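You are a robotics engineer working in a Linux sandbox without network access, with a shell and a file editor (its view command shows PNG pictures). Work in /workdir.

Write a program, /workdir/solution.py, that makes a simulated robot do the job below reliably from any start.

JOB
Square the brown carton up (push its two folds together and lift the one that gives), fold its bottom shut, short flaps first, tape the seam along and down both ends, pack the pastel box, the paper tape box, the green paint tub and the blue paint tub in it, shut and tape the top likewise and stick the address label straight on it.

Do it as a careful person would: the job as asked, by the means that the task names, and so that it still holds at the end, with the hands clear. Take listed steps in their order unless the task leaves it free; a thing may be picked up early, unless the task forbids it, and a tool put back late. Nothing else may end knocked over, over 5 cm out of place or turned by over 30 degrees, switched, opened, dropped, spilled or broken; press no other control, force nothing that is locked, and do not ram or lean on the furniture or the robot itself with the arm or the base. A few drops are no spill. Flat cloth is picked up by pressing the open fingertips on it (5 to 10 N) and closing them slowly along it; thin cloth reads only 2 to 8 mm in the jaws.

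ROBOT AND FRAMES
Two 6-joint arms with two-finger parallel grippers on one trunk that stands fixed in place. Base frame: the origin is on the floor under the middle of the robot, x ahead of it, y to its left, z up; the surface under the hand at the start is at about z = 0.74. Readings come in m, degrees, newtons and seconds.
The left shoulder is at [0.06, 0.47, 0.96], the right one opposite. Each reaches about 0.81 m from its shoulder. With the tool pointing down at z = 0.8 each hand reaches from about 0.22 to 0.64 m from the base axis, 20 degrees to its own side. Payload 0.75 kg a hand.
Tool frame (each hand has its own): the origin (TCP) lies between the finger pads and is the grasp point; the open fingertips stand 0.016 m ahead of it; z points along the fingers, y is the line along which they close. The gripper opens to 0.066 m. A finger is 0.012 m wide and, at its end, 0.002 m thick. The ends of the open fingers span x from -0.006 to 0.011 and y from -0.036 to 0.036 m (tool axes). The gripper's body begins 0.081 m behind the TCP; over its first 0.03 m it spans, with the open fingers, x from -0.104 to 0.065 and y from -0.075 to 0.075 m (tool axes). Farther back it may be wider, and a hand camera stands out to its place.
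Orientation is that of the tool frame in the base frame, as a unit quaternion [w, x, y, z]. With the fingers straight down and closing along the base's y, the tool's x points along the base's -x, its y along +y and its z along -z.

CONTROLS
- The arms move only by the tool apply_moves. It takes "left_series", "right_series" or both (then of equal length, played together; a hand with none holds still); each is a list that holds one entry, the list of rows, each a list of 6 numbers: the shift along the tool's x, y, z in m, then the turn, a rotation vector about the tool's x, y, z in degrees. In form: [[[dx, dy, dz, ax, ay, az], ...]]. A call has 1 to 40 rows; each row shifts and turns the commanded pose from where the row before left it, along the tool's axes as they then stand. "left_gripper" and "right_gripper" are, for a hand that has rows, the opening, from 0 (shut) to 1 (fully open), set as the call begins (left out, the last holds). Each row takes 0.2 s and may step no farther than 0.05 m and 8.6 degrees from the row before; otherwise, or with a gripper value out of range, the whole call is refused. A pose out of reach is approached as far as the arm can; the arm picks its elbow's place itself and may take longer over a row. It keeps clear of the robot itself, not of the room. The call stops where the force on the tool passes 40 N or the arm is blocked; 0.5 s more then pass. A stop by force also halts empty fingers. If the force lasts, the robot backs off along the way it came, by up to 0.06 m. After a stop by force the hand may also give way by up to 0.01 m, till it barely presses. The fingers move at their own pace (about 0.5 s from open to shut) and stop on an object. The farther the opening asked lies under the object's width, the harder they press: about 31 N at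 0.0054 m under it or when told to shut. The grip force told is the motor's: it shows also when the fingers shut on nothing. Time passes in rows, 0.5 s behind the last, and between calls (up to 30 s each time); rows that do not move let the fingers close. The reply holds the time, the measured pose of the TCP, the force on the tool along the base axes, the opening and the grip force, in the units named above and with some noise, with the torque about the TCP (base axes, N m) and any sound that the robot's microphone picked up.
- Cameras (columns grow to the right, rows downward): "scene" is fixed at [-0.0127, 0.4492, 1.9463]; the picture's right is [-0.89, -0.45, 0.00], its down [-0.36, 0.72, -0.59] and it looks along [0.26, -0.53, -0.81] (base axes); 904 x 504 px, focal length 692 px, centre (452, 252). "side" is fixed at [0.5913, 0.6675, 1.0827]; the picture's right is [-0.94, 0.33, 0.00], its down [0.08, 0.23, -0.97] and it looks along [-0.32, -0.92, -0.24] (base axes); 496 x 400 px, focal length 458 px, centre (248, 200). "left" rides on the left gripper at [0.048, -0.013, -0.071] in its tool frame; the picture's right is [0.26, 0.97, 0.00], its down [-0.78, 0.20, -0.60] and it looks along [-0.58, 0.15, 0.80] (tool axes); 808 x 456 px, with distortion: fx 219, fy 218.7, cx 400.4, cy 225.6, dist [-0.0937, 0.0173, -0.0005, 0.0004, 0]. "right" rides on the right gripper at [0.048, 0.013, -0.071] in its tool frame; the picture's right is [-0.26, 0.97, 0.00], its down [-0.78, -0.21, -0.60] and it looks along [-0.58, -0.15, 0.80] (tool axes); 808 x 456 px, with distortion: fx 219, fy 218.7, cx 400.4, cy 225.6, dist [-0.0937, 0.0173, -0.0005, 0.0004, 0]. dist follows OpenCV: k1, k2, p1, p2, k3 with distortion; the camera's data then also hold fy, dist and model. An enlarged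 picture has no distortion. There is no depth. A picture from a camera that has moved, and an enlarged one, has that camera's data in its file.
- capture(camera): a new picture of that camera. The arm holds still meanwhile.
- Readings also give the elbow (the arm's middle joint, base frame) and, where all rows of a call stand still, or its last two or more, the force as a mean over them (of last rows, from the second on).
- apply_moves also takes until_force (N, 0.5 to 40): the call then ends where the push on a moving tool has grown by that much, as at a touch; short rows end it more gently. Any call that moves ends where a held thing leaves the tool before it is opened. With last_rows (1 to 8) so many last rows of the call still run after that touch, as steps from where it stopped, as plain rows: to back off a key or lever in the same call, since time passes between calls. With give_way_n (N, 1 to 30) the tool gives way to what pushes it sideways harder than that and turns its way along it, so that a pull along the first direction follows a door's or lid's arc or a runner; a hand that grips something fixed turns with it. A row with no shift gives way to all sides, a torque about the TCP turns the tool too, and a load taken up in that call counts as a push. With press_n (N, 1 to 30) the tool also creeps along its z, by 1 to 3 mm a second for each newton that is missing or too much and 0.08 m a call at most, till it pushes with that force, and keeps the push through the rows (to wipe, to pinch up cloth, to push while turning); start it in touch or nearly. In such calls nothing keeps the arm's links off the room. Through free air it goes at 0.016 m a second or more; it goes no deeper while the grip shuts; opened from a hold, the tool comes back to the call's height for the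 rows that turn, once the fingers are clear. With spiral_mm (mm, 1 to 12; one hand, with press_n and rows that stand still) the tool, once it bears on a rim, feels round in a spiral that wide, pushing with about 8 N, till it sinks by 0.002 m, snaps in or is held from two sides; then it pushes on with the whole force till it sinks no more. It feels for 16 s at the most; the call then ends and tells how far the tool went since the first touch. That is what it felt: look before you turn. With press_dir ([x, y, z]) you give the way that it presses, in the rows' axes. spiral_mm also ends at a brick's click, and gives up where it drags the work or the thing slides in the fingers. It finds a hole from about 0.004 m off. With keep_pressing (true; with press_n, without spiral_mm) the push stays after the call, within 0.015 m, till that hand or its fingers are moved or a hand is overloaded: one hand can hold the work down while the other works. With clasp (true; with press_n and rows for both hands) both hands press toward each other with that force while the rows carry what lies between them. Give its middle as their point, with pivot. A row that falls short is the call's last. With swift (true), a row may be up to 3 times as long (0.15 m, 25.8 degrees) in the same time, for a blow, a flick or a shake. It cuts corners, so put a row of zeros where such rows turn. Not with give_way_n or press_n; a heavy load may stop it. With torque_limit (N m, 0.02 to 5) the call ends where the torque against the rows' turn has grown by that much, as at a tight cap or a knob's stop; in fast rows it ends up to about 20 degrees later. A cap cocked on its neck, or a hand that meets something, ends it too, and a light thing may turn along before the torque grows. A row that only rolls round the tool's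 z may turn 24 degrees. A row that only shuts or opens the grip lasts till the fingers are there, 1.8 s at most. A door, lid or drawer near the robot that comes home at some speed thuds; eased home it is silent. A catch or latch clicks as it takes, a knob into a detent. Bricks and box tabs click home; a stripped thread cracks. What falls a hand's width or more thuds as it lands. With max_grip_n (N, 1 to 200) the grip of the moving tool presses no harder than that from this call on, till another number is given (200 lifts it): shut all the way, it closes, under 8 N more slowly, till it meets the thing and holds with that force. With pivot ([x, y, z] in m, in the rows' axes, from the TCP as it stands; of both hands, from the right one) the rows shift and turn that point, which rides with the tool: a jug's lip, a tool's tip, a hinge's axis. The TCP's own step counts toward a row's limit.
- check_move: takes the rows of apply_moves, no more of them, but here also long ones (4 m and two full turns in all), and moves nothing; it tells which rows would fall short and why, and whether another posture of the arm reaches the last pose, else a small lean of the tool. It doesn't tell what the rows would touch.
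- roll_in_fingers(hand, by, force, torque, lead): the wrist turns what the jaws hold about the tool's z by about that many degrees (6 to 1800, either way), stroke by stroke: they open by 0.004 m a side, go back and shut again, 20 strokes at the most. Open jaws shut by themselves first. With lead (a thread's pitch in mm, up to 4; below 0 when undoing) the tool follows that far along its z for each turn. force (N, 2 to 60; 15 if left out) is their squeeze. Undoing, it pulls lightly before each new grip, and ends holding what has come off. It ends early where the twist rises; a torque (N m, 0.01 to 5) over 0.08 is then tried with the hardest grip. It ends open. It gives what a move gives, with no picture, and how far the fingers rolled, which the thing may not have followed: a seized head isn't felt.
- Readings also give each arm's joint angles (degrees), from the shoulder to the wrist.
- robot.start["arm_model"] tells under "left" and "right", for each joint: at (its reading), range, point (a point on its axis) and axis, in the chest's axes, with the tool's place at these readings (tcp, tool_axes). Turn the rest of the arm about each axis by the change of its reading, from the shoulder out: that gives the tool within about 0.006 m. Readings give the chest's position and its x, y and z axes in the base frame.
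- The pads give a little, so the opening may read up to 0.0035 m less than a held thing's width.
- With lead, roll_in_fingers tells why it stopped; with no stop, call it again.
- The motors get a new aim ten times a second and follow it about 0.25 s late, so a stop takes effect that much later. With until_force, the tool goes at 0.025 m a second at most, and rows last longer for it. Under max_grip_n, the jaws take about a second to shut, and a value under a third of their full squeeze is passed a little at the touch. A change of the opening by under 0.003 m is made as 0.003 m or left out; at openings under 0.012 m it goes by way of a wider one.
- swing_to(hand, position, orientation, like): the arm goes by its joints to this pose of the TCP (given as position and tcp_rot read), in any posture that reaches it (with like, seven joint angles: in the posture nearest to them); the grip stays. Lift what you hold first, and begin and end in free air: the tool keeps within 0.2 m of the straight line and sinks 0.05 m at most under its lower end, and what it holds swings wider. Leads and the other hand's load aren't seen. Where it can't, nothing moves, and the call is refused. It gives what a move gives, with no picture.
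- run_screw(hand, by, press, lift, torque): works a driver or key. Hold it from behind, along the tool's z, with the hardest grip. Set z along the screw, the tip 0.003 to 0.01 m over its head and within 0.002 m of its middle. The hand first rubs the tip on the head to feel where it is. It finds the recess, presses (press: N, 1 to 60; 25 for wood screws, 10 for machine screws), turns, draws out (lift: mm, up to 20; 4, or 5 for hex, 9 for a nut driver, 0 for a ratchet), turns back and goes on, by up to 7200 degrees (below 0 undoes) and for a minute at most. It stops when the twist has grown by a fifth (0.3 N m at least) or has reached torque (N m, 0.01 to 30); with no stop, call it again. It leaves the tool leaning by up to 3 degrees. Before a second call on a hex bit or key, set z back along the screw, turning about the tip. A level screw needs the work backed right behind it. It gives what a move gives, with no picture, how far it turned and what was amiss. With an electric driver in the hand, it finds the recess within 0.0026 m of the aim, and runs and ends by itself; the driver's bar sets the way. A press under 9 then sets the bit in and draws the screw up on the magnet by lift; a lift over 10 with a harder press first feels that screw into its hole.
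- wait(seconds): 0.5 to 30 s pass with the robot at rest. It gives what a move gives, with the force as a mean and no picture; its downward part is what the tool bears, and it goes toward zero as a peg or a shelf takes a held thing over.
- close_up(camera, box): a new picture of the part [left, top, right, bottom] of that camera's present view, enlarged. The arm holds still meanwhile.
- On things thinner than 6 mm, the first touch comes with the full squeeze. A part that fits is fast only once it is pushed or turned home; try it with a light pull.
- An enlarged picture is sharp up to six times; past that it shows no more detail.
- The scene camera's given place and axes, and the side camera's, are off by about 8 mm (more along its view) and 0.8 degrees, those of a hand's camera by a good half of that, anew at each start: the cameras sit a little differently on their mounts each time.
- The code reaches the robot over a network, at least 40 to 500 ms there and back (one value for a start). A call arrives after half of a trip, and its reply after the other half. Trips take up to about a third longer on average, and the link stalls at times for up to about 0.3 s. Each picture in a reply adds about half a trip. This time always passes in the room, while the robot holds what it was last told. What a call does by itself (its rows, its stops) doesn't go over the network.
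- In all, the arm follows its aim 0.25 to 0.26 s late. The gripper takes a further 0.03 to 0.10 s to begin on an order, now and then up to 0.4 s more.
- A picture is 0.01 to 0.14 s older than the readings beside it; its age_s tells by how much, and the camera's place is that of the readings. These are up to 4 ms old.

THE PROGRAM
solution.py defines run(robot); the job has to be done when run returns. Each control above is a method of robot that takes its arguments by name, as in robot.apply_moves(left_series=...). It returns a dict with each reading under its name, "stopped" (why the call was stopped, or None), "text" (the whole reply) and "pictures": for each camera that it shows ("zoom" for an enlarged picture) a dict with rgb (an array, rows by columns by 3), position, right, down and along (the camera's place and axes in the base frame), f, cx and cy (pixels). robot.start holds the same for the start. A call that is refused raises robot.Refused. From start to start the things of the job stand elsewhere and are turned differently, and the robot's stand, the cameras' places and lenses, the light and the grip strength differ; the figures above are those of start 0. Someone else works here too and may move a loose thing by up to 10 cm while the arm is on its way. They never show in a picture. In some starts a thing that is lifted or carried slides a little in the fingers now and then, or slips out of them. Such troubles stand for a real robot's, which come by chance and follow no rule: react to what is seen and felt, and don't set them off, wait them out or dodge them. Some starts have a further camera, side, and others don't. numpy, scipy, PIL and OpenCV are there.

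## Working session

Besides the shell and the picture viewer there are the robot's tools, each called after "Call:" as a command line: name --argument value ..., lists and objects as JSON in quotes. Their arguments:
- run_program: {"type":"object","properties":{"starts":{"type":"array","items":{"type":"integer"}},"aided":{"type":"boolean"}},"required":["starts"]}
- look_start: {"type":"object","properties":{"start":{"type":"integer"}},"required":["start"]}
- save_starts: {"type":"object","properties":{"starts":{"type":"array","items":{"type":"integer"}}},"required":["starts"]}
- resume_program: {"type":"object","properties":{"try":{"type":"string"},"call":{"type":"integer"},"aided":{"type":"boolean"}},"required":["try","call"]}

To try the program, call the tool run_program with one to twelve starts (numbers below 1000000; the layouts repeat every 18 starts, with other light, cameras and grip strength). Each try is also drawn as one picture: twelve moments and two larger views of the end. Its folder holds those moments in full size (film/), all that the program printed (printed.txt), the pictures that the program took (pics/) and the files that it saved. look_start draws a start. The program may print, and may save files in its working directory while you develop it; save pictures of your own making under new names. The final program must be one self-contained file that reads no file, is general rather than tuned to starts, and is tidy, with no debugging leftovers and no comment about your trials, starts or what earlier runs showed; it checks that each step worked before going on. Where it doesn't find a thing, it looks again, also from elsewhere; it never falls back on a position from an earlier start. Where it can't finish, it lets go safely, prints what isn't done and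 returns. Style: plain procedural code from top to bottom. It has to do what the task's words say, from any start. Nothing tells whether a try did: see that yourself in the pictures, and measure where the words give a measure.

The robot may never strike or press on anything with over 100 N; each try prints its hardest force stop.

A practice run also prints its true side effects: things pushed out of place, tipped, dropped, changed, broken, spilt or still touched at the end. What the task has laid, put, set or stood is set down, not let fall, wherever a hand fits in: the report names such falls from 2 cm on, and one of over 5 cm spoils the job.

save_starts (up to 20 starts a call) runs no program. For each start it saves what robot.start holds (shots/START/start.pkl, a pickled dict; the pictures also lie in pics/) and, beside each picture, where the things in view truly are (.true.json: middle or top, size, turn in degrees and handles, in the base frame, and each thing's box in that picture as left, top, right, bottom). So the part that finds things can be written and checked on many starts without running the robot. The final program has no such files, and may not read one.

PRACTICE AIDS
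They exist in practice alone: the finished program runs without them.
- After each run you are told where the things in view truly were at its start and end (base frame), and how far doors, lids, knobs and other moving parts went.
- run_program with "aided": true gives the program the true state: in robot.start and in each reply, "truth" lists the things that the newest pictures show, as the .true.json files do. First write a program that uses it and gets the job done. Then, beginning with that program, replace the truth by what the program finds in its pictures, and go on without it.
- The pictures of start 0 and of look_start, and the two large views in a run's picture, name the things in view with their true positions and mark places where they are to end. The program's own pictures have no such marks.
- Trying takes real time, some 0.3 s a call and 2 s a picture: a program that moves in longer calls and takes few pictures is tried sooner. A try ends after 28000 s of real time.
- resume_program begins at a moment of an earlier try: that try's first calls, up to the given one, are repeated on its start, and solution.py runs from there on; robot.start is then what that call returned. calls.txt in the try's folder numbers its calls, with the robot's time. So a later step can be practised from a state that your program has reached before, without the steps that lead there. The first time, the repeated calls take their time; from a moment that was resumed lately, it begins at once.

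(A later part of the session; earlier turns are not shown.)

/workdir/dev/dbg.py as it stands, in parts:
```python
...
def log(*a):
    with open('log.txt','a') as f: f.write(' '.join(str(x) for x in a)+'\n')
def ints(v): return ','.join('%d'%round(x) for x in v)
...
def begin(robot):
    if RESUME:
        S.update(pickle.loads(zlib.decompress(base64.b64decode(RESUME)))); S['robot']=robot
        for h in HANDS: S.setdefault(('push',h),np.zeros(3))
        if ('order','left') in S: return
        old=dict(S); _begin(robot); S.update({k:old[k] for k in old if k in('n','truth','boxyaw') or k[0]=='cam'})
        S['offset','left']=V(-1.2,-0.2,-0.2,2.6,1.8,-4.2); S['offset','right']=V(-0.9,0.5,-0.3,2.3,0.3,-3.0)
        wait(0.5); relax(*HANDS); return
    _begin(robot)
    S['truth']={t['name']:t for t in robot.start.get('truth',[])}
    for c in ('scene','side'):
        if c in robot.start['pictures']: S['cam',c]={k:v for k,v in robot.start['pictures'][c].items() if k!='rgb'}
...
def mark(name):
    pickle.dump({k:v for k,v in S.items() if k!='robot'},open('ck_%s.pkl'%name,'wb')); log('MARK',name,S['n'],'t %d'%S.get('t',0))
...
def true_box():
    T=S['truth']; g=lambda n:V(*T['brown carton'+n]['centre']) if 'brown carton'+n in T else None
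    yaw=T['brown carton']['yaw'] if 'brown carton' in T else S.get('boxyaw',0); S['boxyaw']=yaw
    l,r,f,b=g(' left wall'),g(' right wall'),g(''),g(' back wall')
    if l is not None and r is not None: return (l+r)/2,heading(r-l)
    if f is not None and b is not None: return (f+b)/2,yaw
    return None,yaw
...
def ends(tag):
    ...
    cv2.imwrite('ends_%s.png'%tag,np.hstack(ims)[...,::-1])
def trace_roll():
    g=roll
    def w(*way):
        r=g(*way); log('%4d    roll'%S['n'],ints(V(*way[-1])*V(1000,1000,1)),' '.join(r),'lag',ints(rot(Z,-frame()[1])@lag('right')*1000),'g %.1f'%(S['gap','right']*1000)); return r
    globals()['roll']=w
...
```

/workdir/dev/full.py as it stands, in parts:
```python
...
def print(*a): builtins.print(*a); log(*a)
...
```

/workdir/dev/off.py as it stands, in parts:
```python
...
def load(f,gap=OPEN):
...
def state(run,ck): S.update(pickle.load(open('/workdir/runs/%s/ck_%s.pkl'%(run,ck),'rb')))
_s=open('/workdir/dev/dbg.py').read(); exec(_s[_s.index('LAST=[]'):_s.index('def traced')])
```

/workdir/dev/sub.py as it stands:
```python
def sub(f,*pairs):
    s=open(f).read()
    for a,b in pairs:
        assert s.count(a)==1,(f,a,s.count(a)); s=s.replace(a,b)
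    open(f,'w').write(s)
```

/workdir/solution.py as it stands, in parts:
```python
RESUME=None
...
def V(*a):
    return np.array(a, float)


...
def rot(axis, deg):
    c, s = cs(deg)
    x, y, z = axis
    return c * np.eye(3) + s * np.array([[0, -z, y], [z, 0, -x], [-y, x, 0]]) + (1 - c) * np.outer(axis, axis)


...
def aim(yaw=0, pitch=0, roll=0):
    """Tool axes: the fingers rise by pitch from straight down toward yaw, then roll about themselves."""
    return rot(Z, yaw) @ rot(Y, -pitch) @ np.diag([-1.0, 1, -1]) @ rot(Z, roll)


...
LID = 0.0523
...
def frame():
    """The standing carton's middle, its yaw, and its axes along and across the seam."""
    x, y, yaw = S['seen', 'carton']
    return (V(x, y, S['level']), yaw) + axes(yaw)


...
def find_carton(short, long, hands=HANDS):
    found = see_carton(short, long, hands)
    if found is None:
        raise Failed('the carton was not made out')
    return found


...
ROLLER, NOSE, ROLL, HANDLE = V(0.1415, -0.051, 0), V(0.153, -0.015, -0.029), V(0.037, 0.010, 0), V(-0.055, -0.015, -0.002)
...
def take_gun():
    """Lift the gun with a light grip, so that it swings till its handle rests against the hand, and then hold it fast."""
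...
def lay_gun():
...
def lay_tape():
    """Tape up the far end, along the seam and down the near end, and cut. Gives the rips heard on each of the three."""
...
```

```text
truly, at the start (base frame, m): brown carton middle [0.427, -0.101, 0.742], turned -69.0 degrees; pastel box middle [0.306, 0.134, 0.75], turned -95.0 degrees; brown carton inside top [0.385, -0.117, 0.813], turned -69.0 degrees; paper tape box middle [0.416, 0.078, 0.755], turned -100.0 degrees; green paint tub middle [0.282, 0.004, 0.76], turned 41.0 degrees; blue paint tub middle [0.391, 0.195, 0.76], turned -31.0 degrees; address label middle [0.555, 0.085, 0.815], turned -92.0 degrees; brown carton back bottom flap middle [0.395, -0.262, 0.751], turned to 0.0 degrees (shut 90.0, open 0.0); brown carton back wall middle [0.476, -0.232, 0.751], turned to 178.0 degrees (shut 90.0, open 0.0); brown carton front bottom flap middle [0.346, -0.131, 0.742], turned to 0.0 degrees (shut 90.0, open 0.0); brown carton left bottom flap middle [0.339, -0.102, 0.748], turned to 0.0 degrees (shut 90.0, open 0.0); brown carton left wall middle [0.417, -0.073, 0.748], turned to 2.0 degrees (shut 90.0, open 0.0); green brush pen cap middle [0.267, 0.29, 0.768], turned -90.0 degrees; brown carton back top flap middle [0.557, -0.202, 0.751], turned to 0.0 degrees (shut 90.0, open 0.0); brown carton front top flap middle [0.508, -0.071, 0.742], turned to 0.0 degrees (shut 90.0, open 0.0); orange brush pen cap middle [0.267, 0.33, 0.768], turned -90.0 degrees
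truly, at the end (base frame, m): brown carton middle [0.307, -0.19, 0.792], turned 152.0 degrees; pastel box middle [0.398, -0.139, 0.757], turned -119.0 degrees; brown carton inside top [0.341, -0.126, 0.748], turned 152.0 degrees; paper tape box middle [0.344, -0.11, 0.758], turned -118.0 degrees; green paint tub middle [0.357, -0.087, 0.794], turned -13.0 degrees; blue paint tub middle [0.333, -0.132, 0.794], turned -109.0 degrees; address label middle [0.371, -0.101, 0.845], turned -118.0 degrees; pink brush pen cap middle [0.267, 0.37, 0.768], turned -90.0 degrees; orange brush pen cap middle [0.267, 0.33, 0.768], turned -90.0 degrees; blue brush pen cap middle [0.267, 0.41, 0.768], turned -90.0 degrees; green brush pen cap middle [0.267, 0.29, 0.768], turned -90.0 degrees; brown carton front top flap middle [0.324, -0.158, 0.843], turned to 90.5 degrees (shut 90.0, open 0.0); pen deck middle [0.357, 0.41, 0.756], turned -90.0 degrees; cap board middle [0.267, 0.41, 0.751], turned -90.0 degrees; deck rest middle [0.357, 0.41, 0.746], turned -90.0 degrees; brown carton left top flap middle [0.396, -0.157, 0.834], turned to 98.1 degrees (shut 90.0, open 0.0)
truly, parts that move: brown carton back bottom flap turns from 90 (shut) to 0 (open) degrees: 0 at the start, 0 to 90.6 on the way, 90 at the end; brown carton back wall turns from 90 (shut) to 0 (open) degrees: 178 at the start, 47.8 to 178 on the way, 92.7 at the end; brown carton front bottom flap turns from 90 (shut) to 0 (open) degrees: 0 at the start, -0.3 to 90.6 on the way, 90 at the end; brown carton left bottom flap turns from 90 (shut) to 0 (open) degrees: 0 at the start, 0 to 165.8 on the way, 89.7 at the end; brown carton left wall turns from 90 (shut) to 0 (open) degrees: 2 at the start, 2 to 132.2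 on the way, 87.3 at the end; brown carton back top flap turns from 90 (shut) to 0 (open) degrees: 0 at the start, -81.1 to 90.5 on the way, 90.5 at the end; brown carton front top flap turns from 90 (shut) to 0 (open) degrees: 0 at the start, -81.5 to 90.6 on the way, 90.5 at the end; brown carton left top flap turns from 90 (shut) to 0 (open) degrees: 0 at the start, 0 to 164.7 on the way, 98.1 at the end

start 45: the program ran to its end; ended at 1176 s after 427 calls; force stops 0; side effects: kit paint green is still touched; kit paint blue is still touched; kit pastels is still touched; kit tapes is still touched; picture: runs/087_start45/film.png
truly, at the start (base frame, m): brown carton middle [0.429, -0.145, 0.742], turned -95.0 degrees; pastel box middle [0.439, 0.044, 0.75], turned 179.0 degrees; brown carton inside top [0.384, -0.141, 0.813], turned -95.0 degrees; paper tape box middle [0.482, 0.16, 0.755], turned 15.0 degrees; green paint tub middle [0.605, -0.06, 0.76], turned -156.0 degrees; blue paint tub middle [0.359, 0.128, 0.76], turned -107.0 degrees; address label middle [0.592, 0.11, 0.815], turned -91.0 degrees; brown carton left bottom flap middle [0.35, -0.107, 0.748], turned to 0.0 degrees (shut 90.0, open 0.0); brown carton front bottom flap middle [0.343, -0.137, 0.742], turned to 0.0 degrees (shut 90.0, open 0.0); brown carton left wall middle [0.432, -0.115, 0.748], turned to 2.0 degrees (shut 90.0, open 0.0); brown carton back bottom flap middle [0.33, -0.276, 0.751], turned to 0.0 degrees (shut 90.0, open 0.0); brown carton back wall middle [0.416, -0.284, 0.751], turned to 178.0 degrees (shut 90.0, open 0.0); brown carton left top flap middle [0.514, -0.122, 0.748], turned to 0.0 degrees (shut 90.0, open 0.0); brown carton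 front top flap middle [0.515, -0.153, 0.742], turned to 0.0 degrees (shut 90.0, open 0.0); brown carton back top flap middle [0.502, -0.292, 0.751], turned to 0.0 degrees (shut 90.0, open 0.0); green brush pen cap middle [0.317, 0.34, 0.768], turned -90.0 degrees
truly, at the end (base frame, m): brown carton middle [0.297, -0.189, 0.861], turned -15.0 degrees; pastel box middle [0.021, 0.037, 0.843], turned 91.0 degrees; brown carton inside top [0.316, -0.12, 0.906], turned -15.0 degrees; paper tape box middle [0.1, 0.038, 0.848], turned -90.0 degrees; green paint tub middle [0.02, -0.063, 0.853], turned -103.0 degrees; blue paint tub middle [0.1, -0.071, 0.853], turned -147.0 degrees; address label middle [0.592, 0.11, 0.815], turned -91.0 degrees; brown carton front bottom flap middle [0.307, -0.154, 0.912], turned to 90.3 degrees (shut 90.0, open 0.0); brown carton right bottom flap middle [0.384, -0.136, 0.905], turned to 95.4 degrees (shut 90.0, open 0.0); green brush pen cap middle [0.317, 0.34, 0.768], turned -90.0 degrees; orange brush pen cap middle [0.317, 0.38, 0.768], turned -90.0 degrees; pink brush pen cap middle [0.317, 0.42, 0.768], turned -90.0 degrees; brown carton left bottom flap middle [0.255, -0.104, 0.907], turned to 91.5 degrees (shut 90.0, open 0.0); blue brush pen cap middle [0.317, 0.46, 0.768], turned -90.0 degrees; brown carton back bottom flap middle [0.332, -0.086, 0.912], turned to 90.5 degrees (shut 90.0, open 0.0); brown carton right wall middle [0.418, -0.147, 0.861], turned to 87.3 degrees (shut 90.0, open 0.0)
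truly, parts that move: brown carton left bottom flap turns from 90 (shut) to 0 (open) degrees: 0 at the start, 0 to 159.5 on the way, 91.5 at the end; brown carton front bottom flap turns from 90 (shut) to 0 (open) degrees: 0 at the start, -0.5 to 90.4 on the way, 90.3 at the end; brown carton left wall turns from 90 (shut) to 0 (open) degrees: 2 at the start, 2 to 134 on the way, 87.3 at the end; brown carton back bottom flap turns from 90 (shut) to 0 (open) degrees: 0 at the start, 0 to 90.5 on the way, 90.5 at the end; brown carton back wall turns from 90 (shut) to 0 (open) degrees: 178 at the start, 46 to 178 on the way, 92.7 at the end; brown carton left top flap turns from 90 (shut) to 0 (open) degrees: 0 at the start, -0.1 to 2.1 on the way, -0.1 at the end; brown carton front top flap turns from 90 (shut) to 0 (open) degrees: 0 at the start, -2.4 to 1 on the way, 0.2 at the end; brown carton back top flap turns from 90 (shut) to 0 (open) degrees: 0 at the start, 0 to 3.1 on the way, 1.2 at the end
Stopped, as the tape did not take. Not done: tape the bottom; turn the carton over; open its top wide; pack the goods; fold the top shut; tape the top; stick the label on.

start 46: the program ran to its end; ended at 1178 s after 429 calls; force stops 0; side effects: kit paint green is still touched; kit paint blue is still touched; kit pastels is still touched; kit tapes is still touched; picture: runs/087_start46/film.png
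truly, at the start (base frame, m): brown carton middle [0.438, -0.145, 0.742], turned -101.0 degrees; pastel box middle [0.456, 0.055, 0.75], turned 62.0 degrees; brown carton inside top [0.394, -0.136, 0.813], turned -101.0 degrees; paper tape box middle [0.381, 0.2, 0.755], turned -26.0 degrees; green paint tub middle [0.259, 0.043, 0.76], turned 146.0 degrees; blue paint tub middle [0.269, 0.198, 0.76], turned -92.0 degrees; address label middle [0.574, 0.093, 0.815], turned -66.0 degrees; brown carton left bottom flap middle [0.363, -0.1, 0.748], turned to 0.0 degrees (shut 90.0, open 0.0); brown carton front bottom flap middle [0.353, -0.128, 0.742], turned to 0.0 degrees (shut 90.0, open 0.0); brown carton left wall middle [0.444, -0.115, 0.748], turned to 2.0 degrees (shut 90.0, open 0.0); brown carton back bottom flap middle [0.326, -0.266, 0.751], turned to 0.0 degrees (shut 90.0, open 0.0); green brush pen cap middle [0.267, 0.29, 0.768], turned -90.0 degrees; brown carton back wall middle [0.411, -0.282, 0.751], turned to 178.0 degrees (shut 90.0, open 0.0); orange brush pen cap middle [0.267, 0.33, 0.768], turned -90.0 degrees; brown carton left top flap middle [0.525, -0.131, 0.748], turned to 0.0 degrees (shut 90.0, open 0.0); brown carton front top flap middle [0.523, -0.162, 0.742], turned to 0.0 degrees (shut 90.0, open 0.0)
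truly, at the end (base frame, m): brown carton middle [0.304, -0.191, 0.861], turned -13.0 degrees; pastel box middle [0.021, 0.04, 0.843], turned 90.0 degrees; brown carton inside top [0.321, -0.121, 0.906], turned -13.0 degrees; paper tape box middle [0.102, 0.038, 0.848], turned -90.0 degrees; green paint tub middle [0.021, -0.07, 0.853], turned 121.0 degrees; blue paint tub middle [0.102, -0.07, 0.853], turned -129.0 degrees; address label middle [0.574, 0.093, 0.815], turned -66.0 degrees; brown carton front bottom flap middle [0.312, -0.156, 0.912], turned to 90.4 degrees (shut 90.0, open 0.0); brown carton right bottom flap middle [0.389, -0.136, 0.902], turned to 100.2 degrees (shut 90.0, open 0.0); pink brush pen cap middle [0.267, 0.37, 0.768], turned -90.0 degrees; orange brush pen cap middle [0.267, 0.33, 0.768], turned -90.0 degrees; blue brush pen cap middle [0.267, 0.41, 0.768], turned -90.0 degrees; green brush pen cap middle [0.267, 0.29, 0.768], turned -90.0 degrees; brown carton left bottom flap middle [0.259, -0.108, 0.904], turned to 97.5 degrees (shut 90.0, open 0.0); red brush pen cap middle [0.267, 0.45, 0.768], turned -90.0 degrees; brown carton back bottom flap middle [0.335, -0.087, 0.912], turned to 90.6 degrees (shut 90.0, open 0.0)
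truly, parts that move: brown carton left bottom flap turns from 90 (shut) to 0 (open) degrees: 0 at the start, 0 to 162.4 on the way, 97.5 at the end; brown carton front bottom flap turns from 90 (shut) to 0 (open) degrees: 0 at the start, 0 to 90.5 on the way, 90.4 at the end; brown carton left wall turns from 90 (shut) to 0 (open) degrees: 2 at the start, 2 to 134.3 on the way, 87.4 at the end; brown carton back bottom flap turns from 90 (shut) to 0 (open) degrees: 0 at the start, 0 to 90.6 on the way, 90.6 at the end; brown carton back wall turns from 90 (shut) to 0 (open) degrees: 178 at the start, 45.7 to 178 on the way, 92.6 at the end; brown carton left top flap turns from 90 (shut) to 0 (open) degrees: 0 at the start, 0 to 0 on the way, 0 at the end; brown carton front top flap turns from 90 (shut) to 0 (open) degrees: 0 at the start, -1.7 to 1.1 on the way, -0.1 at the end; brown carton back top flap turns from 90 (shut) to 0 (open) degrees: 0 at the start, 0 to 3.7 on the way, 0.3 at the end
Stopped, as the tape did not take. Not done: tape the bottom; turn the carton over; open its top wide; pack the goods; fold the top shut; tape the top; stick the label on.

start 48: the program ran to its end; ended at 465 s after 197 calls; force stops 0; side effects: kit paint green is still touched; picture: runs/087_start48/film.png
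truly, at the start (base frame, m): brown carton middle [0.365, -0.162, 0.742], turned -110.0 degrees; pastel box middle [0.366, 0.089, 0.75], turned -71.0 degrees; brown carton inside top [0.323, -0.146, 0.813], turned -110.0 degrees; paper tape box middle [0.226, 0.086, 0.755], turned 70.0 degrees; green paint tub middle [0.321, 0.185, 0.76], turned 151.0 degrees; blue paint tub middle [0.215, -0.038, 0.76], turned 165.0 degrees; address label middle [0.525, 0.083, 0.815], turned -97.0 degrees; brown carton back top flap middle [0.398, -0.323, 0.751], turned to 0.0 degrees (shut 90.0, open 0.0); brown carton front top flap middle [0.446, -0.191, 0.742], turned to 0.0 degrees (shut 90.0, open 0.0); brown carton back wall middle [0.317, -0.293, 0.751], turned to 178.0 degrees (shut 90.0, open 0.0); brown carton left top flap middle [0.453, -0.162, 0.748], turned to 0.0 degrees (shut 90.0, open 0.0); leaflet middle [0.682, -0.358, 0.873], turned -92.0 degrees; blue tape gun middle [0.391, -0.483, 0.769], turned -11.0 degrees; brown carton left wall middle [0.376, -0.133, 0.748], turned to 2.0 degrees (shut 90.0, open 0.0); brown carton back bottom flap middle [0.236, -0.263, 0.751], turned to 0.0 degrees (shut 90.0, open 0.0); label feeder middle [0.562, 0.079, 0.777], turned -97.0 degrees
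truly, at the end (base frame, m): brown carton middle [0.365, -0.162, 0.742], turned -110.0 degrees; pastel box middle [0.366, 0.089, 0.75], turned -71.0 degrees; brown carton inside top [0.323, -0.146, 0.813], turned -110.0 degrees; paper tape box middle [0.226, 0.086, 0.755], turned 70.0 degrees; green paint tub middle [0.013, -0.069, 0.853], turned 108.0 degrees; blue paint tub middle [0.215, -0.038, 0.76], turned 165.0 degrees; address label middle [0.525, 0.083, 0.815], turned -97.0 degrees; orange brush pen cap middle [0.217, 0.33, 0.768], turned -90.0 degrees; pen deck middle [0.307, 0.41, 0.756], turned -90.0 degrees; green brush pen cap middle [0.217, 0.29, 0.768], turned -90.0 degrees; brown carton back wall middle [0.317, -0.293, 0.751], turned to 178.0 degrees (shut 90.0, open 0.0); deck rest middle [0.307, 0.41, 0.746], turned -90.0 degrees; pillar knob middle [0.422, 0.36, 0.765], turned -90.0 degrees; cap board middle [0.217, 0.41, 0.751], turned -90.0 degrees; pillar knob middle [0.422, 0.3, 0.765], turned -90.0 degrees; brown carton back top flap middle [0.398, -0.323, 0.751], turned to 0.0 degrees (shut 90.0, open 0.0)
truly, parts that move: brown carton back top flap turns from 90 (shut) to 0 (open) degrees: 0 at the start, 0 to 0 on the way, 0 at the end; brown carton front top flap turns from 90 (shut) to 0 (open) degrees: 0 at the start, 0 to 0 on the way, 0 at the end; brown carton back wall turns from 90 (shut) to 0 (open) degrees: 178 at the start, 178 to 178 on the way, 178 at the end; brown carton left top flap turns from 90 (shut) to 0 (open) degrees: 0 at the start, 0 to 0 on the way, 0 at the end; brown carton left wall turns from 90 (shut) to 0 (open) degrees: 2 at the start, 2 to 2 on the way, 2 at the end; brown carton back bottom flap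 turns from 90 (shut) to 0 (open) degrees: 0 at the start, 0 to 0 on the way, 0 at the end; brown carton front bottom flap turns from 90 (shut) to 0 (open) degrees: 0 at the start, 0 to 0 on the way, 0 at the end; brown carton left bottom flap turns from 90 (shut) to 0 (open) degrees: 0 at the start, 0 to 0 on the way, 0 at the end
Stopped, as the blue paint tub could not be taken. Not done: set the goods aside; square the carton up; stand it bottom up; fold the bottom shut; tape the bottom; turn the carton over; open its top wide; pack the goods; fold the top shut; tape the top; stick the label on.

start 49: the program ran to its end; ended at 1535 s after 579 calls; force stops 0; side effects: none; picture: runs/087_start49/film.png
truly, at the start (base frame, m): brown carton middle [0.323, -0.182, 0.742], turned -77.0 degrees; pastel box middle [0.363, 0.009, 0.75], turned 17.0 degrees; brown carton inside top [0.28, -0.192, 0.813], turned -77.0 degrees; paper tape box middle [0.458, 0.198, 0.755], turned 148.0 degrees; green paint tub middle [0.315, 0.113, 0.76], turned 87.0 degrees; blue paint tub middle [0.24, 0.151, 0.76], turned 20.0 degrees; address label middle [0.488, 0.072, 0.815], turned -109.0 degrees; brown carton left bottom flap middle [0.236, -0.172, 0.748], turned to 0.0 degrees (shut 90.0, open 0.0); label feeder middle [0.524, 0.06, 0.777], turned -109.0 degrees; brown carton left wall middle [0.316, -0.153, 0.748], turned to 2.0 degrees (shut 90.0, open 0.0); brown carton front bottom flap middle [0.239, -0.202, 0.742], turned to 0.0 degrees (shut 90.0, open 0.0); green brush pen cap middle [0.217, 0.29, 0.768], turned -90.0 degrees; pillar knob middle [0.422, 0.3, 0.765], turned -90.0 degrees; brown carton left top flap middle [0.396, -0.134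, 0.748], turned to 0.0 degrees (shut 90.0, open 0.0); pillar middle [0.482, 0.3, 0.78], turned -90.0 degrees; brown carton front top flap middle [0.407, -0.162, 0.742], turned to 0.0 degrees (shut 90.0, open 0.0)
truly, at the end (base frame, m): brown carton middle [0.311, -0.194, 0.792], turned 151.0 degrees; pastel box middle [0.403, -0.144, 0.757], turned 61.0 degrees; brown carton inside top [0.345, -0.131, 0.748], turned 151.0 degrees; paper tape box middle [0.349, -0.113, 0.758], turned 60.0 degrees; green paint tub middle [0.359, -0.093, 0.794], turned 22.0 degrees; blue paint tub middle [0.337, -0.136, 0.794], turned -54.0 degrees; address label middle [0.4, 0.108, 0.74], turned -134.0 degrees; brown carton front top flap middle [0.328, -0.162, 0.843], turned to 90.5 degrees (shut 90.0, open 0.0); pink brush pen cap middle [0.217, 0.37, 0.768], turned -90.0 degrees; orange brush pen cap middle [0.217, 0.33, 0.768], turned -90.0 degrees; blue brush pen cap middle [0.217, 0.41, 0.768], turned -90.0 degrees; pen deck middle [0.307, 0.41, 0.756], turned -90.0 degrees; green brush pen cap middle [0.217, 0.29, 0.768], turned -90.0 degrees; red brush pen cap middle [0.217, 0.45, 0.768], turned -90.0 degrees; brown carton left top flap middle [0.4, -0.162, 0.833], turned to 99.4 degrees (shut 90.0, open 0.0); deck rest middle [0.307, 0.41, 0.746], turned -90.0 degrees
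truly, parts that move: brown carton left bottom flap turns from 90 (shut) to 0 (open) degrees: 0 at the start, 0 to 165.3 on the way, 90 at the end; brown carton left wall turns from 90 (shut) to 0 (open) degrees: 2 at the start, 2 to 132.4 on the way, 87.2 at the end; brown carton front bottom flap turns from 90 (shut) to 0 (open) degrees: 0 at the start, -0.3 to 90.6 on the way, 90 at the end; brown carton left top flap turns from 90 (shut) to 0 (open) degrees: 0 at the start, 0 to 163.5 on the way, 99.4 at the end; brown carton front top flap turns from 90 (shut) to 0 (open) degrees: 0 at the start, -80.8 to 90.6 on the way, 90.5 at the end; brown carton back bottom flap turns from 90 (shut) to 0 (open) degrees: 0 at the start, 0 to 90.6 on the way, 90 at the end; brown carton back wall turns from 90 (shut) to 0 (open) degrees: 178 at the start, 47.6 to 178 on the way, 92.8 at the end; brown carton back top flap turns from 90 (shut) to 0 (open) degrees: 0 at the start, -80.4 to 90.7 on the way, 90.6 at the end
Stopped, as the address label could not be taken. Not done: stick the label on.

start 50: the program ran to its end; ended at 1312 s after 455 calls; force stops 0; side effects: kit paint green is still touched; kit paint blue is still touched; kit pastels is still touched; kit tapes is still touched; picture: runs/087_start50/film.png
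truly, at the start (base frame, m): brown carton middle [0.399, -0.245, 0.742], turned -69.0 degrees; pastel box middle [0.447, -0.04, 0.75], turned -4.0 degrees; brown carton inside top [0.358, -0.262, 0.813], turned -69.0 degrees; paper tape box middle [0.452, 0.068, 0.755], turned 23.0 degrees; green paint tub middle [0.359, 0.058, 0.76], turned 4.0 degrees; blue paint tub middle [0.311, 0.165, 0.76], turned 135.0 degrees; address label middle [0.563, 0.05, 0.815], turned -96.0 degrees; brown carton back wall middle [0.45, -0.376, 0.751], turned to 178.0 degrees (shut 90.0, open 0.0); brown carton back top flap middle [0.53, -0.344, 0.751], turned to 0.0 degrees (shut 90.0, open 0.0); green brush pen cap middle [0.317, 0.24, 0.768], turned -90.0 degrees; brown carton back bottom flap middle [0.37, -0.407, 0.751], turned to 0.0 degrees (shut 90.0, open 0.0); brown carton left wall middle [0.388, -0.217, 0.748], turned to 2.0 degrees (shut 90.0, open 0.0); blue tape gun middle [0.439, -0.551, 0.769], turned 12.0 degrees; brown carton front top flap middle [0.479, -0.214, 0.742], turned to 0.0 degrees (shut 90.0, open 0.0); orange brush pen cap middle [0.317, 0.28, 0.768], turned -90.0 degrees; brown carton front bottom flap middle [0.319, -0.277, 0.742], turned to 0.0 degrees (shut 90.0, open 0.0)
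truly, at the end (base frame, m): brown carton middle [0.299, -0.194, 0.861], turned -16.0 degrees; pastel box middle [0.024, 0.041, 0.843], turned 88.0 degrees; brown carton inside top [0.319, -0.125, 0.906], turned -16.0 degrees; paper tape box middle [0.101, 0.036, 0.848], turned 90.0 degrees; green paint tub middle [0.02, -0.073, 0.853], turned -47.0 degrees; blue paint tub middle [0.099, -0.075, 0.853], turned 104.0 degrees; address label middle [0.563, 0.05, 0.815], turned -96.0 degrees; brown carton front bottom flap middle [0.309, -0.16, 0.912], turned to 90.4 degrees (shut 90.0, open 0.0); brown carton right bottom flap middle [0.386, -0.143, 0.905], turned to 95.9 degrees (shut 90.0, open 0.0); blue brush pen cap middle [0.317, 0.36, 0.768], turned -90.0 degrees; pink brush pen cap middle [0.317, 0.32, 0.768], turned -90.0 degrees; red brush pen cap middle [0.317, 0.4, 0.768], turned -90.0 degrees; orange brush pen cap middle [0.317, 0.28, 0.768], turned -90.0 degrees; purple brush pen cap middle [0.317, 0.44, 0.768], turned -90.0 degrees; brown carton left bottom flap middle [0.258, -0.109, 0.904], turned to 96.9 degrees (shut 90.0, open 0.0); green brush pen cap middle [0.317, 0.24, 0.768], turned -90.0 degrees
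truly, parts that move: brown carton back wall turns from 90 (shut) to 0 (open) degrees: 178 at the start, 45 to 178 on the way, 92.5 at the end; brown carton back top flap turns from 90 (shut) to 0 (open) degrees: 0 at the start, 0 to 3.6 on the way, 0.2 at the end; brown carton back bottom flap turns from 90 (shut) to 0 (open) degrees: 0 at the start, 0 to 90.5 on the way, 90.5 at the end; brown carton left wall turns from 90 (shut) to 0 (open) degrees: 2 at the start, 2 to 135 on the way, 87.5 at the end; brown carton front top flap turns from 90 (shut) to 0 (open) degrees: 0 at the start, -1.4 to 1.1 on the way, 0.5 at the end; brown carton front bottom flap turns from 90 (shut) to 0 (open) degrees: 0 at the start, 0 to 90.5 on the way, 90.4 at the end; brown carton left top flap turns from 90 (shut) to 0 (open) degrees: 0 at the start, 0 to 1.5 on the way, 0.7 at the end; brown carton left bottom flap turns from 90 (shut) to 0 (open) degrees: 0 at the start, 0 to 164.4 on the way, 96.9 at the end
Stopped, as the tape did not take. Not done: tape the bottom; turn the carton over; open its top wide; pack the goods; fold the top shut; tape the top; stick the label on.
```

```bash
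cd /workdir; python3 dev/sum.py 87 | sed 's/Not done.*//' | grep -v "label end\|END call" | cut -c1-420
```

```text
##### 087_start36
[1@36] [2@118] 
   149 >> apply_moves stopped in row 5 (left hand): the force on the tool passed its limit at 40 N (the readings are from
 [3@168] [4@188] ~197 short(l98 r100 l0 r0) [5@234] tape[1,11,0] ~328 tape[0,0,0] !378 find_gun [0] False !380 find_gun [0] False !385 find_gun [1] False !390 find_gun [1] False !395 find_gun [2] False !400 find_gun [2] False 
   Stopped, as the tape gun could not be taken. 
##### 087_start37
[1@36] 
   56 >> apply_moves left hand out of reach, approached as far as the arm can: row 1 (row 1: the arm would meet the robot's body; s
 !61 grasp [left, green paint tub] False 
   70 >> apply_moves left hand out of reach, approached as far as the arm can: row 2 (row 2: the arm would meet the robot's body; s
 !75 grasp [left, green paint tub] False 
   83 >> apply_moves left hand out of reach, approached as far as the arm can: row 2 (row 2: the arm would meet the robot's body; s
 !88 grasp [left, green paint tub] False 
   97 >> apply_moves left hand out of reach, approached as far as the arm can: row 1 (row 1: the arm would meet the robot's body; s
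 !102 grasp [left, green paint tub] False 
   112 >> apply_moves left hand out of reach, approached as far as the arm can: row 2 (row 2: the arm would meet the robot's body; s
 !117 grasp [left, green paint tub] False 
   127 >> apply_moves left hand out of reach, approached as far as the arm can: row 2 (row 2: the arm would meet the robot's body; s
 !132 grasp [left, green paint tub] False 
   139 >> apply_moves left hand out of reach, approached as far as the arm can: row 1 (row 1: the arm would meet the robot's body; s
 !144 grasp [left, green paint tub] False 
   152 >> apply_moves left hand out of reach, approached as far as the arm can: row 2 (row 2: the arm would meet the robot's body; s
 !157 grasp [left, green paint tub] False 
   Stopped, as the green paint tub could not be taken. 
##### 087_start38
[1@36] !110 find [left, pastel box, 0] False !122 find [left, pastel box, 1] False [2@154] 
   187 >> apply_moves stopped in row 5 (right hand): the force on the tool passed its limit at 40 N (the readings are from
 
   214 >> apply_moves stopped in row 5 (right hand): the force on the tool passed its limit at 40 N (the readings are from
 [3@233] [4@251] ~263 ~266 ~267 short(l98 r100 l1 r1) [5@318] tape[1,12,2] [6@388] [7@413] [8@432] [9@515] ~526 ~530 ~534 ~540 short(l90 r97 l96 r98) [10@569] tape[3,10,3] [11@629] 
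   Stopped, as the left arm cannot reach [0.44 0.249 0.951]. 
##### 087_start39
[1@36] 
   Stopped, as the left arm has no way to [0.45 0.19 0.784]. 
   The hands are not clear, as the left arm has no way to [0.402 0.196 1. ]. 
##### 087_start40
[1@36] [2@129] [3@177] [4@199] ~211 short(l96 r100 l0 r0) [5@252] tape[1,11,0] tape[1,10,0] tape[1,11,0] 
   Stopped, as the tape did not take. 
##### 087_start41
[1@36] [2@112] [3@163] [4@182] ~190 ~194 short(l100 r95 l0 r0) [5@237] tape[1,12,2] [6@299] [7@319] [8@338] [9@427] ~440 short(l90 r? l100 r94) [10@468] tape[2,11,3] [11@527] [12@581] 
##### 087_start42
[1@36] [2@114] [3@162] [4@182] ~192 ~197 short(l98 r101 l0 r0) [5@235] tape[1,11,2] [6@291] [7@311] [8@327] [9@405] ~414 ~419 ~421 short(l90 r98 l98 r97) [10@448] tape[2,10,3] [11@509] [12@564] 
##### 087_start45
[1@38] [2@129] [3@177] [4@195] ~206 ~211 ~214 short(l92 r96 l0 r1) [5@250] tape[1,12,0] tape[1,10,0] tape[1,11,0] 
   Stopped, as the tape did not take. 
##### 087_start46
[1@36] [2@120] [3@169] [4@190] ~199 short(l98 r100 l0 r0) [5@239] tape[1,11,0] tape[1,11,0] tape[1,11,0] 
   Stopped, as the tape did not take. 
##### 087_start48
[1@36] 
   74 >> apply_moves left hand out of reach, approached as far as the arm can: row 2 (row 2: the arm would meet the robot's body; s
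 !79 grasp [left, blue paint tub] False 
   90 >> apply_moves left hand out of reach, approached as far as the arm can: row 1 (row 1: the arm would meet the robot's body; s
 !95 grasp [left, blue paint tub] False 
   106 >> apply_moves left hand out of reach, approached as far as the arm can: row 2 (row 2: the arm would meet the robot's body; s
 !111 grasp [left, blue paint tub] False 
   122 >> apply_moves left hand out of reach, approached as far as the arm can: row 2 (row 2: the arm would meet the robot's body; s
 !127 grasp [left, blue paint tub] False 
   141 >> apply_moves left hand out of reach, approached as far as the arm can: row 1 (row 1: the arm would meet the robot's body; s
 !146 grasp [left, blue paint tub] False 
   157 >> apply_moves left hand out of reach, approached as far as the arm can: row 2 (row 2: the arm would meet the robot's body; s
 !162 grasp [left, blue paint tub] False 
   173 >> apply_moves left hand out of reach, approached as far as the arm can: row 2 (row 2: the arm would meet the robot's body; s
 !178 grasp [left, blue paint tub] False 
   189 >> apply_moves left hand out of reach, approached as far as the arm can: row 2 (row 2: the arm would meet the robot's body; s
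 !194 grasp [left, blue paint tub] False 
   Stopped, as the blue paint tub could not be taken. 
##### 087_start49
[1@36] [2@115] [3@162] [4@180] ~186 ~191 ~196 short(l101 r99 l0 r0) [5@235] tape[1,11,1] [6@289] [7@310] [8@326] [9@407] ~415 ~420 short(l90 r97 l100 r102) [10@448] tape[2,11,3] [11@506] 
   Stopped, as the address label could not be taken. 
##### 087_start50
[1@36] !78 grasp [left, blue paint tub] False [2@140] [3@187] [4@208] ~215 ~220 ~225 short(l97 r96 l1 r1) [5@266] tape[2,11,0] tape[1,11,0] tape[1,11,0] 
   Stopped, as the tape did not take. 
```

```bash
cd /workdir; sed -n '/== 5/,$p' runs/087_start46/log.txt | cut -c1-150 | head -24; echo; sed -n '/== 5/,/MARK 6/p' runs/087_start42/log.txt | cut -c1-150 | head -16; ls runs/087_start46 runs/087_start46/film
```

```text
== 5 tape the bottom
 241   match tape gun 0.65 437,-467,4 err -5,-3,0
 251   match tape gun 0.64 438,-473,8 err -4,-2,1
 259   fit 0.82 -59,-16 -0.0 51.8
 259 see_hang -> True
 262   fit 0.72 317,-123 -15.4 88.4 54.2 53.5
 262 see_carton 95 52 -> [54.245, 53.511]
 297 >> apply_moves  heard: snap
 297 lay_tape -> [1, 11, 0]
       B taped 323,-122,861 yaw -14 tilt 90 lw 87.2 | B l98 r100 f90 b91 | T l? r? f? b0
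       gun in tool 41,-16,56 tilt 91 [0.967, 1.296]
       T blue tape gun 445,-467,769 yaw 8.0 tilt 0 [0.74, 0.798]
 308   fit 0.70 318,-122 -14.3 89.0 86.0 85.3
 308 see_carton 95 90 -> [85.972, 85.267]
 310   match tape gun 0.63 440,-469,9 err -5,-2,1
 318   fit 0.82 -59,-16 -0.0 50.4
 318 see_hang -> True
 321   fit 0.71 319,-123 -14.2 89.0 87.1 89.0
 321 see_carton 95 52 -> [87.085, 88.961]
 332 >> apply_moves  heard: snap, rip
 356 >> apply_moves  heard: snap
 356 lay_tape -> [1, 11, 0]
       B taped 323,-122,861 yaw -14 tilt 90 lw 87.3 | B l98 r100 f90 b91 | T l? r? f? b0
       gun in tool 48,-21,54 tilt 93 [0.962, 1.296]

== 5 tape the bottom
 237   match tape gun 0.67 422,-514,7 err 2,-1,1
 244   fit 0.83 -59,-17 -0.0 50.6
 244 see_hang -> True
 247   fit 0.84 316,-121 -15.7 87.2 55.7 60.1
 247 see_carton 95 52 -> [55.73, 60.108]
 275 >> apply_moves  heard: snap
 280 lay_tape -> [1, 11, 2]
       B taped 314,-118,861 yaw -15 tilt 90 lw 87.3 | B l98 r101 f90 b91 | T l? r? f? b2
       gun in tool 44,-13,44 tilt 90 [0.974, 1.304]
       T blue tape gun 419,-513,769 yaw 7.0 tilt 0 [0.74, 0.798]
 291   fit 0.62 316,-120 -15.3 86.4 81.2 90.5
 291 see_carton 95 90 -> [81.209, 90.529]
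       B  314,-118,861 yaw -15 tilt 90 lw 87.3 | B l98 r101 f90 b91 | T l0 r? f0 b?
MARK 6 291 t 767
runs/087_start46:
calls.txt
ck_1.pkl
ck_2.pkl
ck_3.pkl
ck_4.pkl
ck_5.pkl
film
film.png
log.txt
pics
printed.txt
solution.py

runs/087_start46/film:
00_0s.png
01_49s.png
02_103s.png
03_143s.png
04_226s.png
05_337s.png
06_522s.png
07_648s.png
08_787s.png
09_890s.png
10_1023s.png
11_1178s.png
```

View /workdir/runs/087_start46/film.png

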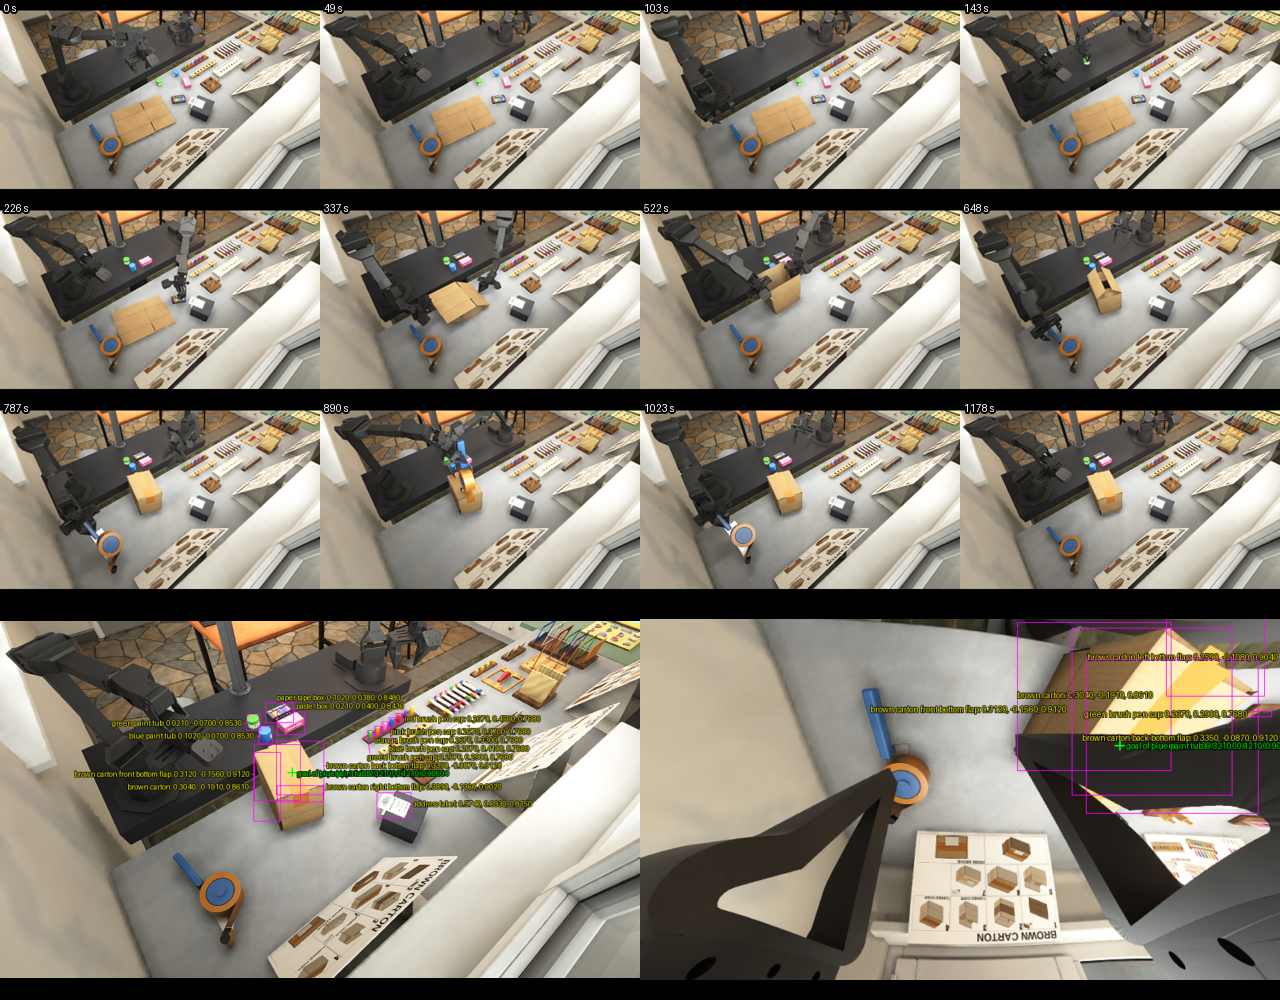

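```bash
cd /workdir; for s in 36 38 40 41 42 45 46 49 50; do echo "$s: $(grep -E "lay_tape|gun in tool|B taped| fit 0... -[0-9]+,-[0-9]+ " runs/087_start$s/log.txt | head -4 | sed 's/ tilt 90 lw.*//; s/  */ /g' | tr '\n' '|') $(grep -B1 'see_carton 95 52' runs/087_start$s/log.txt | grep fit | sed -n 2p)"; done; python3 - <<'E'
import pickle,numpy as np
for s in (36,38,40,41,42,45,46,49,50):
    S=pickle.load(open('/workdir/runs/087_start%d/ck_5.pkl'%s,'rb')); print(s,np.round(S['offset','right'],1),np.round(S['mount','right'],1),np.round(S['trim','right'],1))
E
```

```text
36:  244 fit 0.71 -60,-15 -0.0 52.2| 287 lay_tape -> [1, 11, 0]| B taped 315,-120,861 yaw -16| gun in tool 40,-16,53 tilt 93 [0.973, 1.303]|  247   fit 0.70 312,-123 -17.3 88.4 51.6 51.2
38:  328 fit 0.81 -61,-17 -0.0 52.0| 366 lay_tape -> [1, 12, 2]| B taped 312,-122,861 yaw -16| gun in tool 45,-17,47 tilt 92 [0.973, 1.305]|  331   fit 0.62 315,-127 -17.0 86.4 55.3 63.3
40:  261 fit 0.77 -60,-18 -0.0 51.1| 304 lay_tape -> [1, 11, 0]| B taped 319,-125,861 yaw -15| gun in tool 46,-16,50 tilt 91 [0.967, 1.297]|  264   fit 0.83 316,-125 -16.4 88.4 53.3 53.4
41:  246 fit 0.78 -61,-15 -0.0 51.8| 287 lay_tape -> [1, 12, 2]| B taped 316,-120,861 yaw -14| gun in tool 42,-15,50 tilt 90 [0.972, 1.301]|  249   fit 0.77 314,-123 -15.6 88.0 53.7 50.3
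42:  244 fit 0.83 -59,-17 -0.0 50.6| 280 lay_tape -> [1, 11, 2]| B taped 314,-118,861 yaw -15| gun in tool 44,-13,44 tilt 90 [0.974, 1.304]|  247   fit 0.84 316,-121 -15.7 87.2 55.7 60.1
45:  260 fit 0.83 -57,-17 -0.0 51.4| 293 lay_tape -> [1, 12, 0]| B taped 320,-120,861 yaw -16| gun in tool 42,-13,47 tilt 90 [0.972, 1.3]|  263   fit 0.70 318,-124 -15.1 88.9 55.4 43.2
46:  259 fit 0.82 -59,-16 -0.0 51.8| 297 lay_tape -> [1, 11, 0]| B taped 323,-122,861 yaw -14| gun in tool 41,-16,56 tilt 91 [0.967, 1.296]|  262   fit 0.72 317,-123 -15.4 88.4 54.2 53.5
49:  243 fit 0.83 -61,-16 -0.0 51.7| 278 lay_tape -> [1, 11, 1]| B taped 311,-122,861 yaw -16| gun in tool 46,-14,47 tilt 91 [0.972, 1.302]|  246   fit 0.82 312,-125 -16.4 87.8 55.2 53.4
50:  276 fit 0.81 -61,-16 -0.0 48.9| 315 lay_tape -> [2, 11, 0]| B taped 318,-124,861 yaw -17| gun in tool 54,-12,43 tilt 90 [0.974, 1.301]|  279   fit 0.75 320,-120 -16.0 88.4 56.5 50.4
36 [-1.1  0.2  0.2  1.3  2.1 -0.1] [-0.2 -0.3  0.  -1.7 -3.8  2.1] [ 0.1  0.  -0.  -0.3 -0.2  0.1]
38 [ 0.9  0.1  0.2 -0.9 -0.5  1.4] [-0.3 -0.4  0.  -1.3 -3.5 -7.1] [ 0.   0.1 -0.3 -0.1 -0.  -0.2]
40 [-0.5 -0.6  0.8  1.7 -0.6 -4.1] [ 0.  -0.2 -0.   1.2 -5.1  2.7] [ 0.1  0.4 -0.3 -0.1 -0.1  0. ]
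41 [-0.4 -0.1  0.1 -0.6  0.8  1.5] [ 0.2 -0.1  0.  -7.5  2.5  1.8] [ 0.3  0.2  0.1 -0.2 -0.2  0.1]
42 [-0.8  0.1 -0.   1.4 -0.1 -1. ] [-0.   0.2  0.   4.6 -2.2  0.9] [ 0.2 -0.1 -0.1 -0.4 -0.2  0.4]
45 [ 0.9 -0.2  0.4 -2.7 -0.5  1.8] [ 0.2 -0.4  0.   4.8  2.  -0.6] [-0.2 -0.3 -0.3 -0.2  0.3 -0.3]
46 [ 0.1  0.2 -0.6 -0.7  2.6 -1.5] [-0.4  0.  -0.  -9.   0.6  7.8] [-0.1  0.6 -0.2  0.   0.1 -0.4]
49 [-1.   0.2 -0.3  2.3  0.5  2.2] [ 0.1 -0.1  0.   3.7 -0.4 -9.7] [ 0.1 -0.1 -0.2 -0.3 -0.   0. ]
50 [ 1.2 -0.2  0.  -1.3 -1.1  1.3] [-0.3 -0.5  0.   1.9  1.   1.8] [ 0.2 -0.3 -0.6 -0.9 -0.   1. ]
```

```bash
cd /workdir; cat > dev/mk.py <<'E'
#!/usr/bin/env python3
"""mk.py exp [run ck]...: solution.py = src/*.py + dev/dbg.py + dev/exp.py; several states may be embedded"""
import sys,pickle,base64,zlib,glob
res={}
for r,ck in zip(sys.argv[2::2],sys.argv[3::2]):
    run=glob.glob('/workdir/runs/%s*'%(r if '_' in r else r.zfill(3)+'_'))[0]
    raw=open(run+'/ck_%s.pkl'%ck,'rb').read(); st=pickle.loads(raw); res[st['t']]=base64.b64encode(zlib.compress(raw)).decode()
    print('resume try',run.split('/')[-1],'call',st['n'],'t',st['t'])
src='RESUME=%r\n'%res+'\n\n'.join(open(f).read() for f in sorted(glob.glob('/workdir/src/*.py')))+open('/workdir/dev/dbg.py').read()+open('/workdir/dev/%s.py'%sys.argv[1]).read()
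compile(src,'s','exec')
open('/workdir/solution.py','w').write(src)
E
python3 - <<'E'
exec(open('/workdir/dev/sub.py').read())
sub('/workdir/dev/dbg.py',("base64.b64decode(RESUME)","base64.b64decode(RESUME[min(RESUME,key=lambda t:abs(t-robot.start.get('time_s',0)))])"),
("'g %.1f'%(S['gap','right']*1000)); return r","'g %.1f'%(S['gap','right']*1000),'F',ints(rot(Z,-frame()[1])@S['force','right']),true_roller(way[-1][2])); return r"),
("def trace_roll():","""def true_roller(lean):
    t=S['truth'].get('blue tape gun'); c,yaw=true_box(); p,R=S['at','right']
    if not t: return ''
    G=R@aim(0,S['hang'][1],180).T; o='tool '+ints(R.T@(V(*t['centre'])-p)*1000)
    if c is not None: S['tb']=c
    if 'tb' in S: o+=' roller '+ints(rot(Z,-frame()[1])@(V(*t['centre'])+G@ROLLER-S['tb']-LID*Z)*1000)+' box '+ints(rot(Z,-frame()[1])@(S['tb']-frame()[0])*1000)
    return o
def trace_roll():"""))
E
cat > dev/i1.py <<'E'
trace_roll()
@guarded
def run(robot):
    begin(robot); S['mute']=True
    take_gun(); find_carton(95,52,('left',)); mark('a')
    log(lay_tape()); lay_gun(); ends('e')
E
python3 dev/mk.py i1 087_start46 5 087_start45 5 087_start50 5
```

```text
resume try 087_start46 call 239 t 614.5
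resume try 087_start45 call 250 t 643.0
resume try 087_start50 call 266 t 710.8
```

Call:
resume_program --try "087_start46" --call 239 --aided true

```text
start 46: the program ran to its end; ended at 823 s after 75 calls; force stops 0; side effects: kit paint green is still touched; kit paint blue is still touched; kit pastels is still touched; kit tapes is still touched; picture: runs/088_start46/film.png
truly, at the start (base frame, m): brown carton middle [0.438, -0.145, 0.742], turned -101.0 degrees; pastel box middle [0.456, 0.055, 0.75], turned 62.0 degrees; brown carton inside top [0.394, -0.136, 0.813], turned -101.0 degrees; paper tape box middle [0.381, 0.2, 0.755], turned -26.0 degrees; green paint tub middle [0.259, 0.043, 0.76], turned 146.0 degrees; blue paint tub middle [0.269, 0.198, 0.76], turned -92.0 degrees; address label middle [0.574, 0.093, 0.815], turned -66.0 degrees; brown carton left bottom flap middle [0.363, -0.1, 0.748], turned to 0.0 degrees (shut 90.0, open 0.0); brown carton front bottom flap middle [0.353, -0.128, 0.742], turned to 0.0 degrees (shut 90.0, open 0.0); brown carton left wall middle [0.444, -0.115, 0.748], turned to 2.0 degrees (shut 90.0, open 0.0); brown carton back bottom flap middle [0.326, -0.266, 0.751], turned to 0.0 degrees (shut 90.0, open 0.0); green brush pen cap middle [0.267, 0.29, 0.768], turned -90.0 degrees; brown carton back wall middle [0.411, -0.282, 0.751], turned to 178.0 degrees (shut 90.0, open 0.0); orange brush pen cap middle [0.267, 0.33, 0.768], turned -90.0 degrees; brown carton left top flap middle [0.525, -0.131, 0.748], turned to 0.0 degrees (shut 90.0, open 0.0); brown carton front top flap middle [0.523, -0.162, 0.742], turned to 0.0 degrees (shut 90.0, open 0.0)
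truly, at the end (base frame, m): brown carton middle [0.301, -0.191, 0.861], turned -14.0 degrees; pastel box middle [0.021, 0.04, 0.843], turned 90.0 degrees; brown carton inside top [0.319, -0.121, 0.906], turned -14.0 degrees; paper tape box middle [0.102, 0.038, 0.848], turned -90.0 degrees; green paint tub middle [0.021, -0.07, 0.853], turned 121.0 degrees; blue paint tub middle [0.102, -0.07, 0.853], turned -129.0 degrees; address label middle [0.574, 0.093, 0.815], turned -66.0 degrees; brown carton back bottom flap middle [0.334, -0.088, 0.912], turned to 90.6 degrees (shut 90.0, open 0.0); brown carton front bottom flap middle [0.31, -0.156, 0.912], turned to 90.5 degrees (shut 90.0, open 0.0); brown carton left bottom flap middle [0.257, -0.107, 0.904], turned to 97.6 degrees (shut 90.0, open 0.0); brown carton right bottom flap middle [0.387, -0.137, 0.902], turned to 100.3 degrees (shut 90.0, open 0.0); brown carton back wall middle [0.343, -0.053, 0.861], turned to 92.8 degrees (shut 90.0, open 0.0); brown carton left wall middle [0.224, -0.097, 0.861], turned to 87.2 degrees (shut 90.0, open 0.0); brown carton right wall middle [0.421, -0.147, 0.861], turned to 87.2 degrees (shut 90.0, open 0.0); brown carton back top flap middle [0.343, -0.053, 0.775], turned to 0.2 degrees (shut 90.0, open 0.0); brown carton left top flap middle [0.224, -0.097, 0.779], turned to 0.0 degrees (shut 90.0, open 0.0)
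truly, parts that move: brown carton left bottom flap turns from 90 (shut) to 0 (open) degrees: 0 at the start, 0 to 162.4 on the way, 97.6 at the end; brown carton front bottom flap turns from 90 (shut) to 0 (open) degrees: 0 at the start, 0 to 90.6 on the way, 90.5 at the end; brown carton left wall turns from 90 (shut) to 0 (open) degrees: 2 at the start, 2 to 134.3 on the way, 87.2 at the end; brown carton back bottom flap turns from 90 (shut) to 0 (open) degrees: 0 at the start, 0 to 90.6 on the way, 90.6 at the end; brown carton back wall turns from 90 (shut) to 0 (open) degrees: 178 at the start, 45.7 to 178 on the way, 92.8 at the end; brown carton left top flap turns from 90 (shut) to 0 (open) degrees: 0 at the start, 0 to 0 on the way, 0 at the end; brown carton front top flap turns from 90 (shut) to 0 (open) degrees: 0 at the start, -1.7 to 1.2 on the way, 0.6 at the end; brown carton back top flap turns from 90 (shut) to 0 (open) degrees: 0 at the start, -0.1 to 3.7 on the way, 0.2 at the end
```

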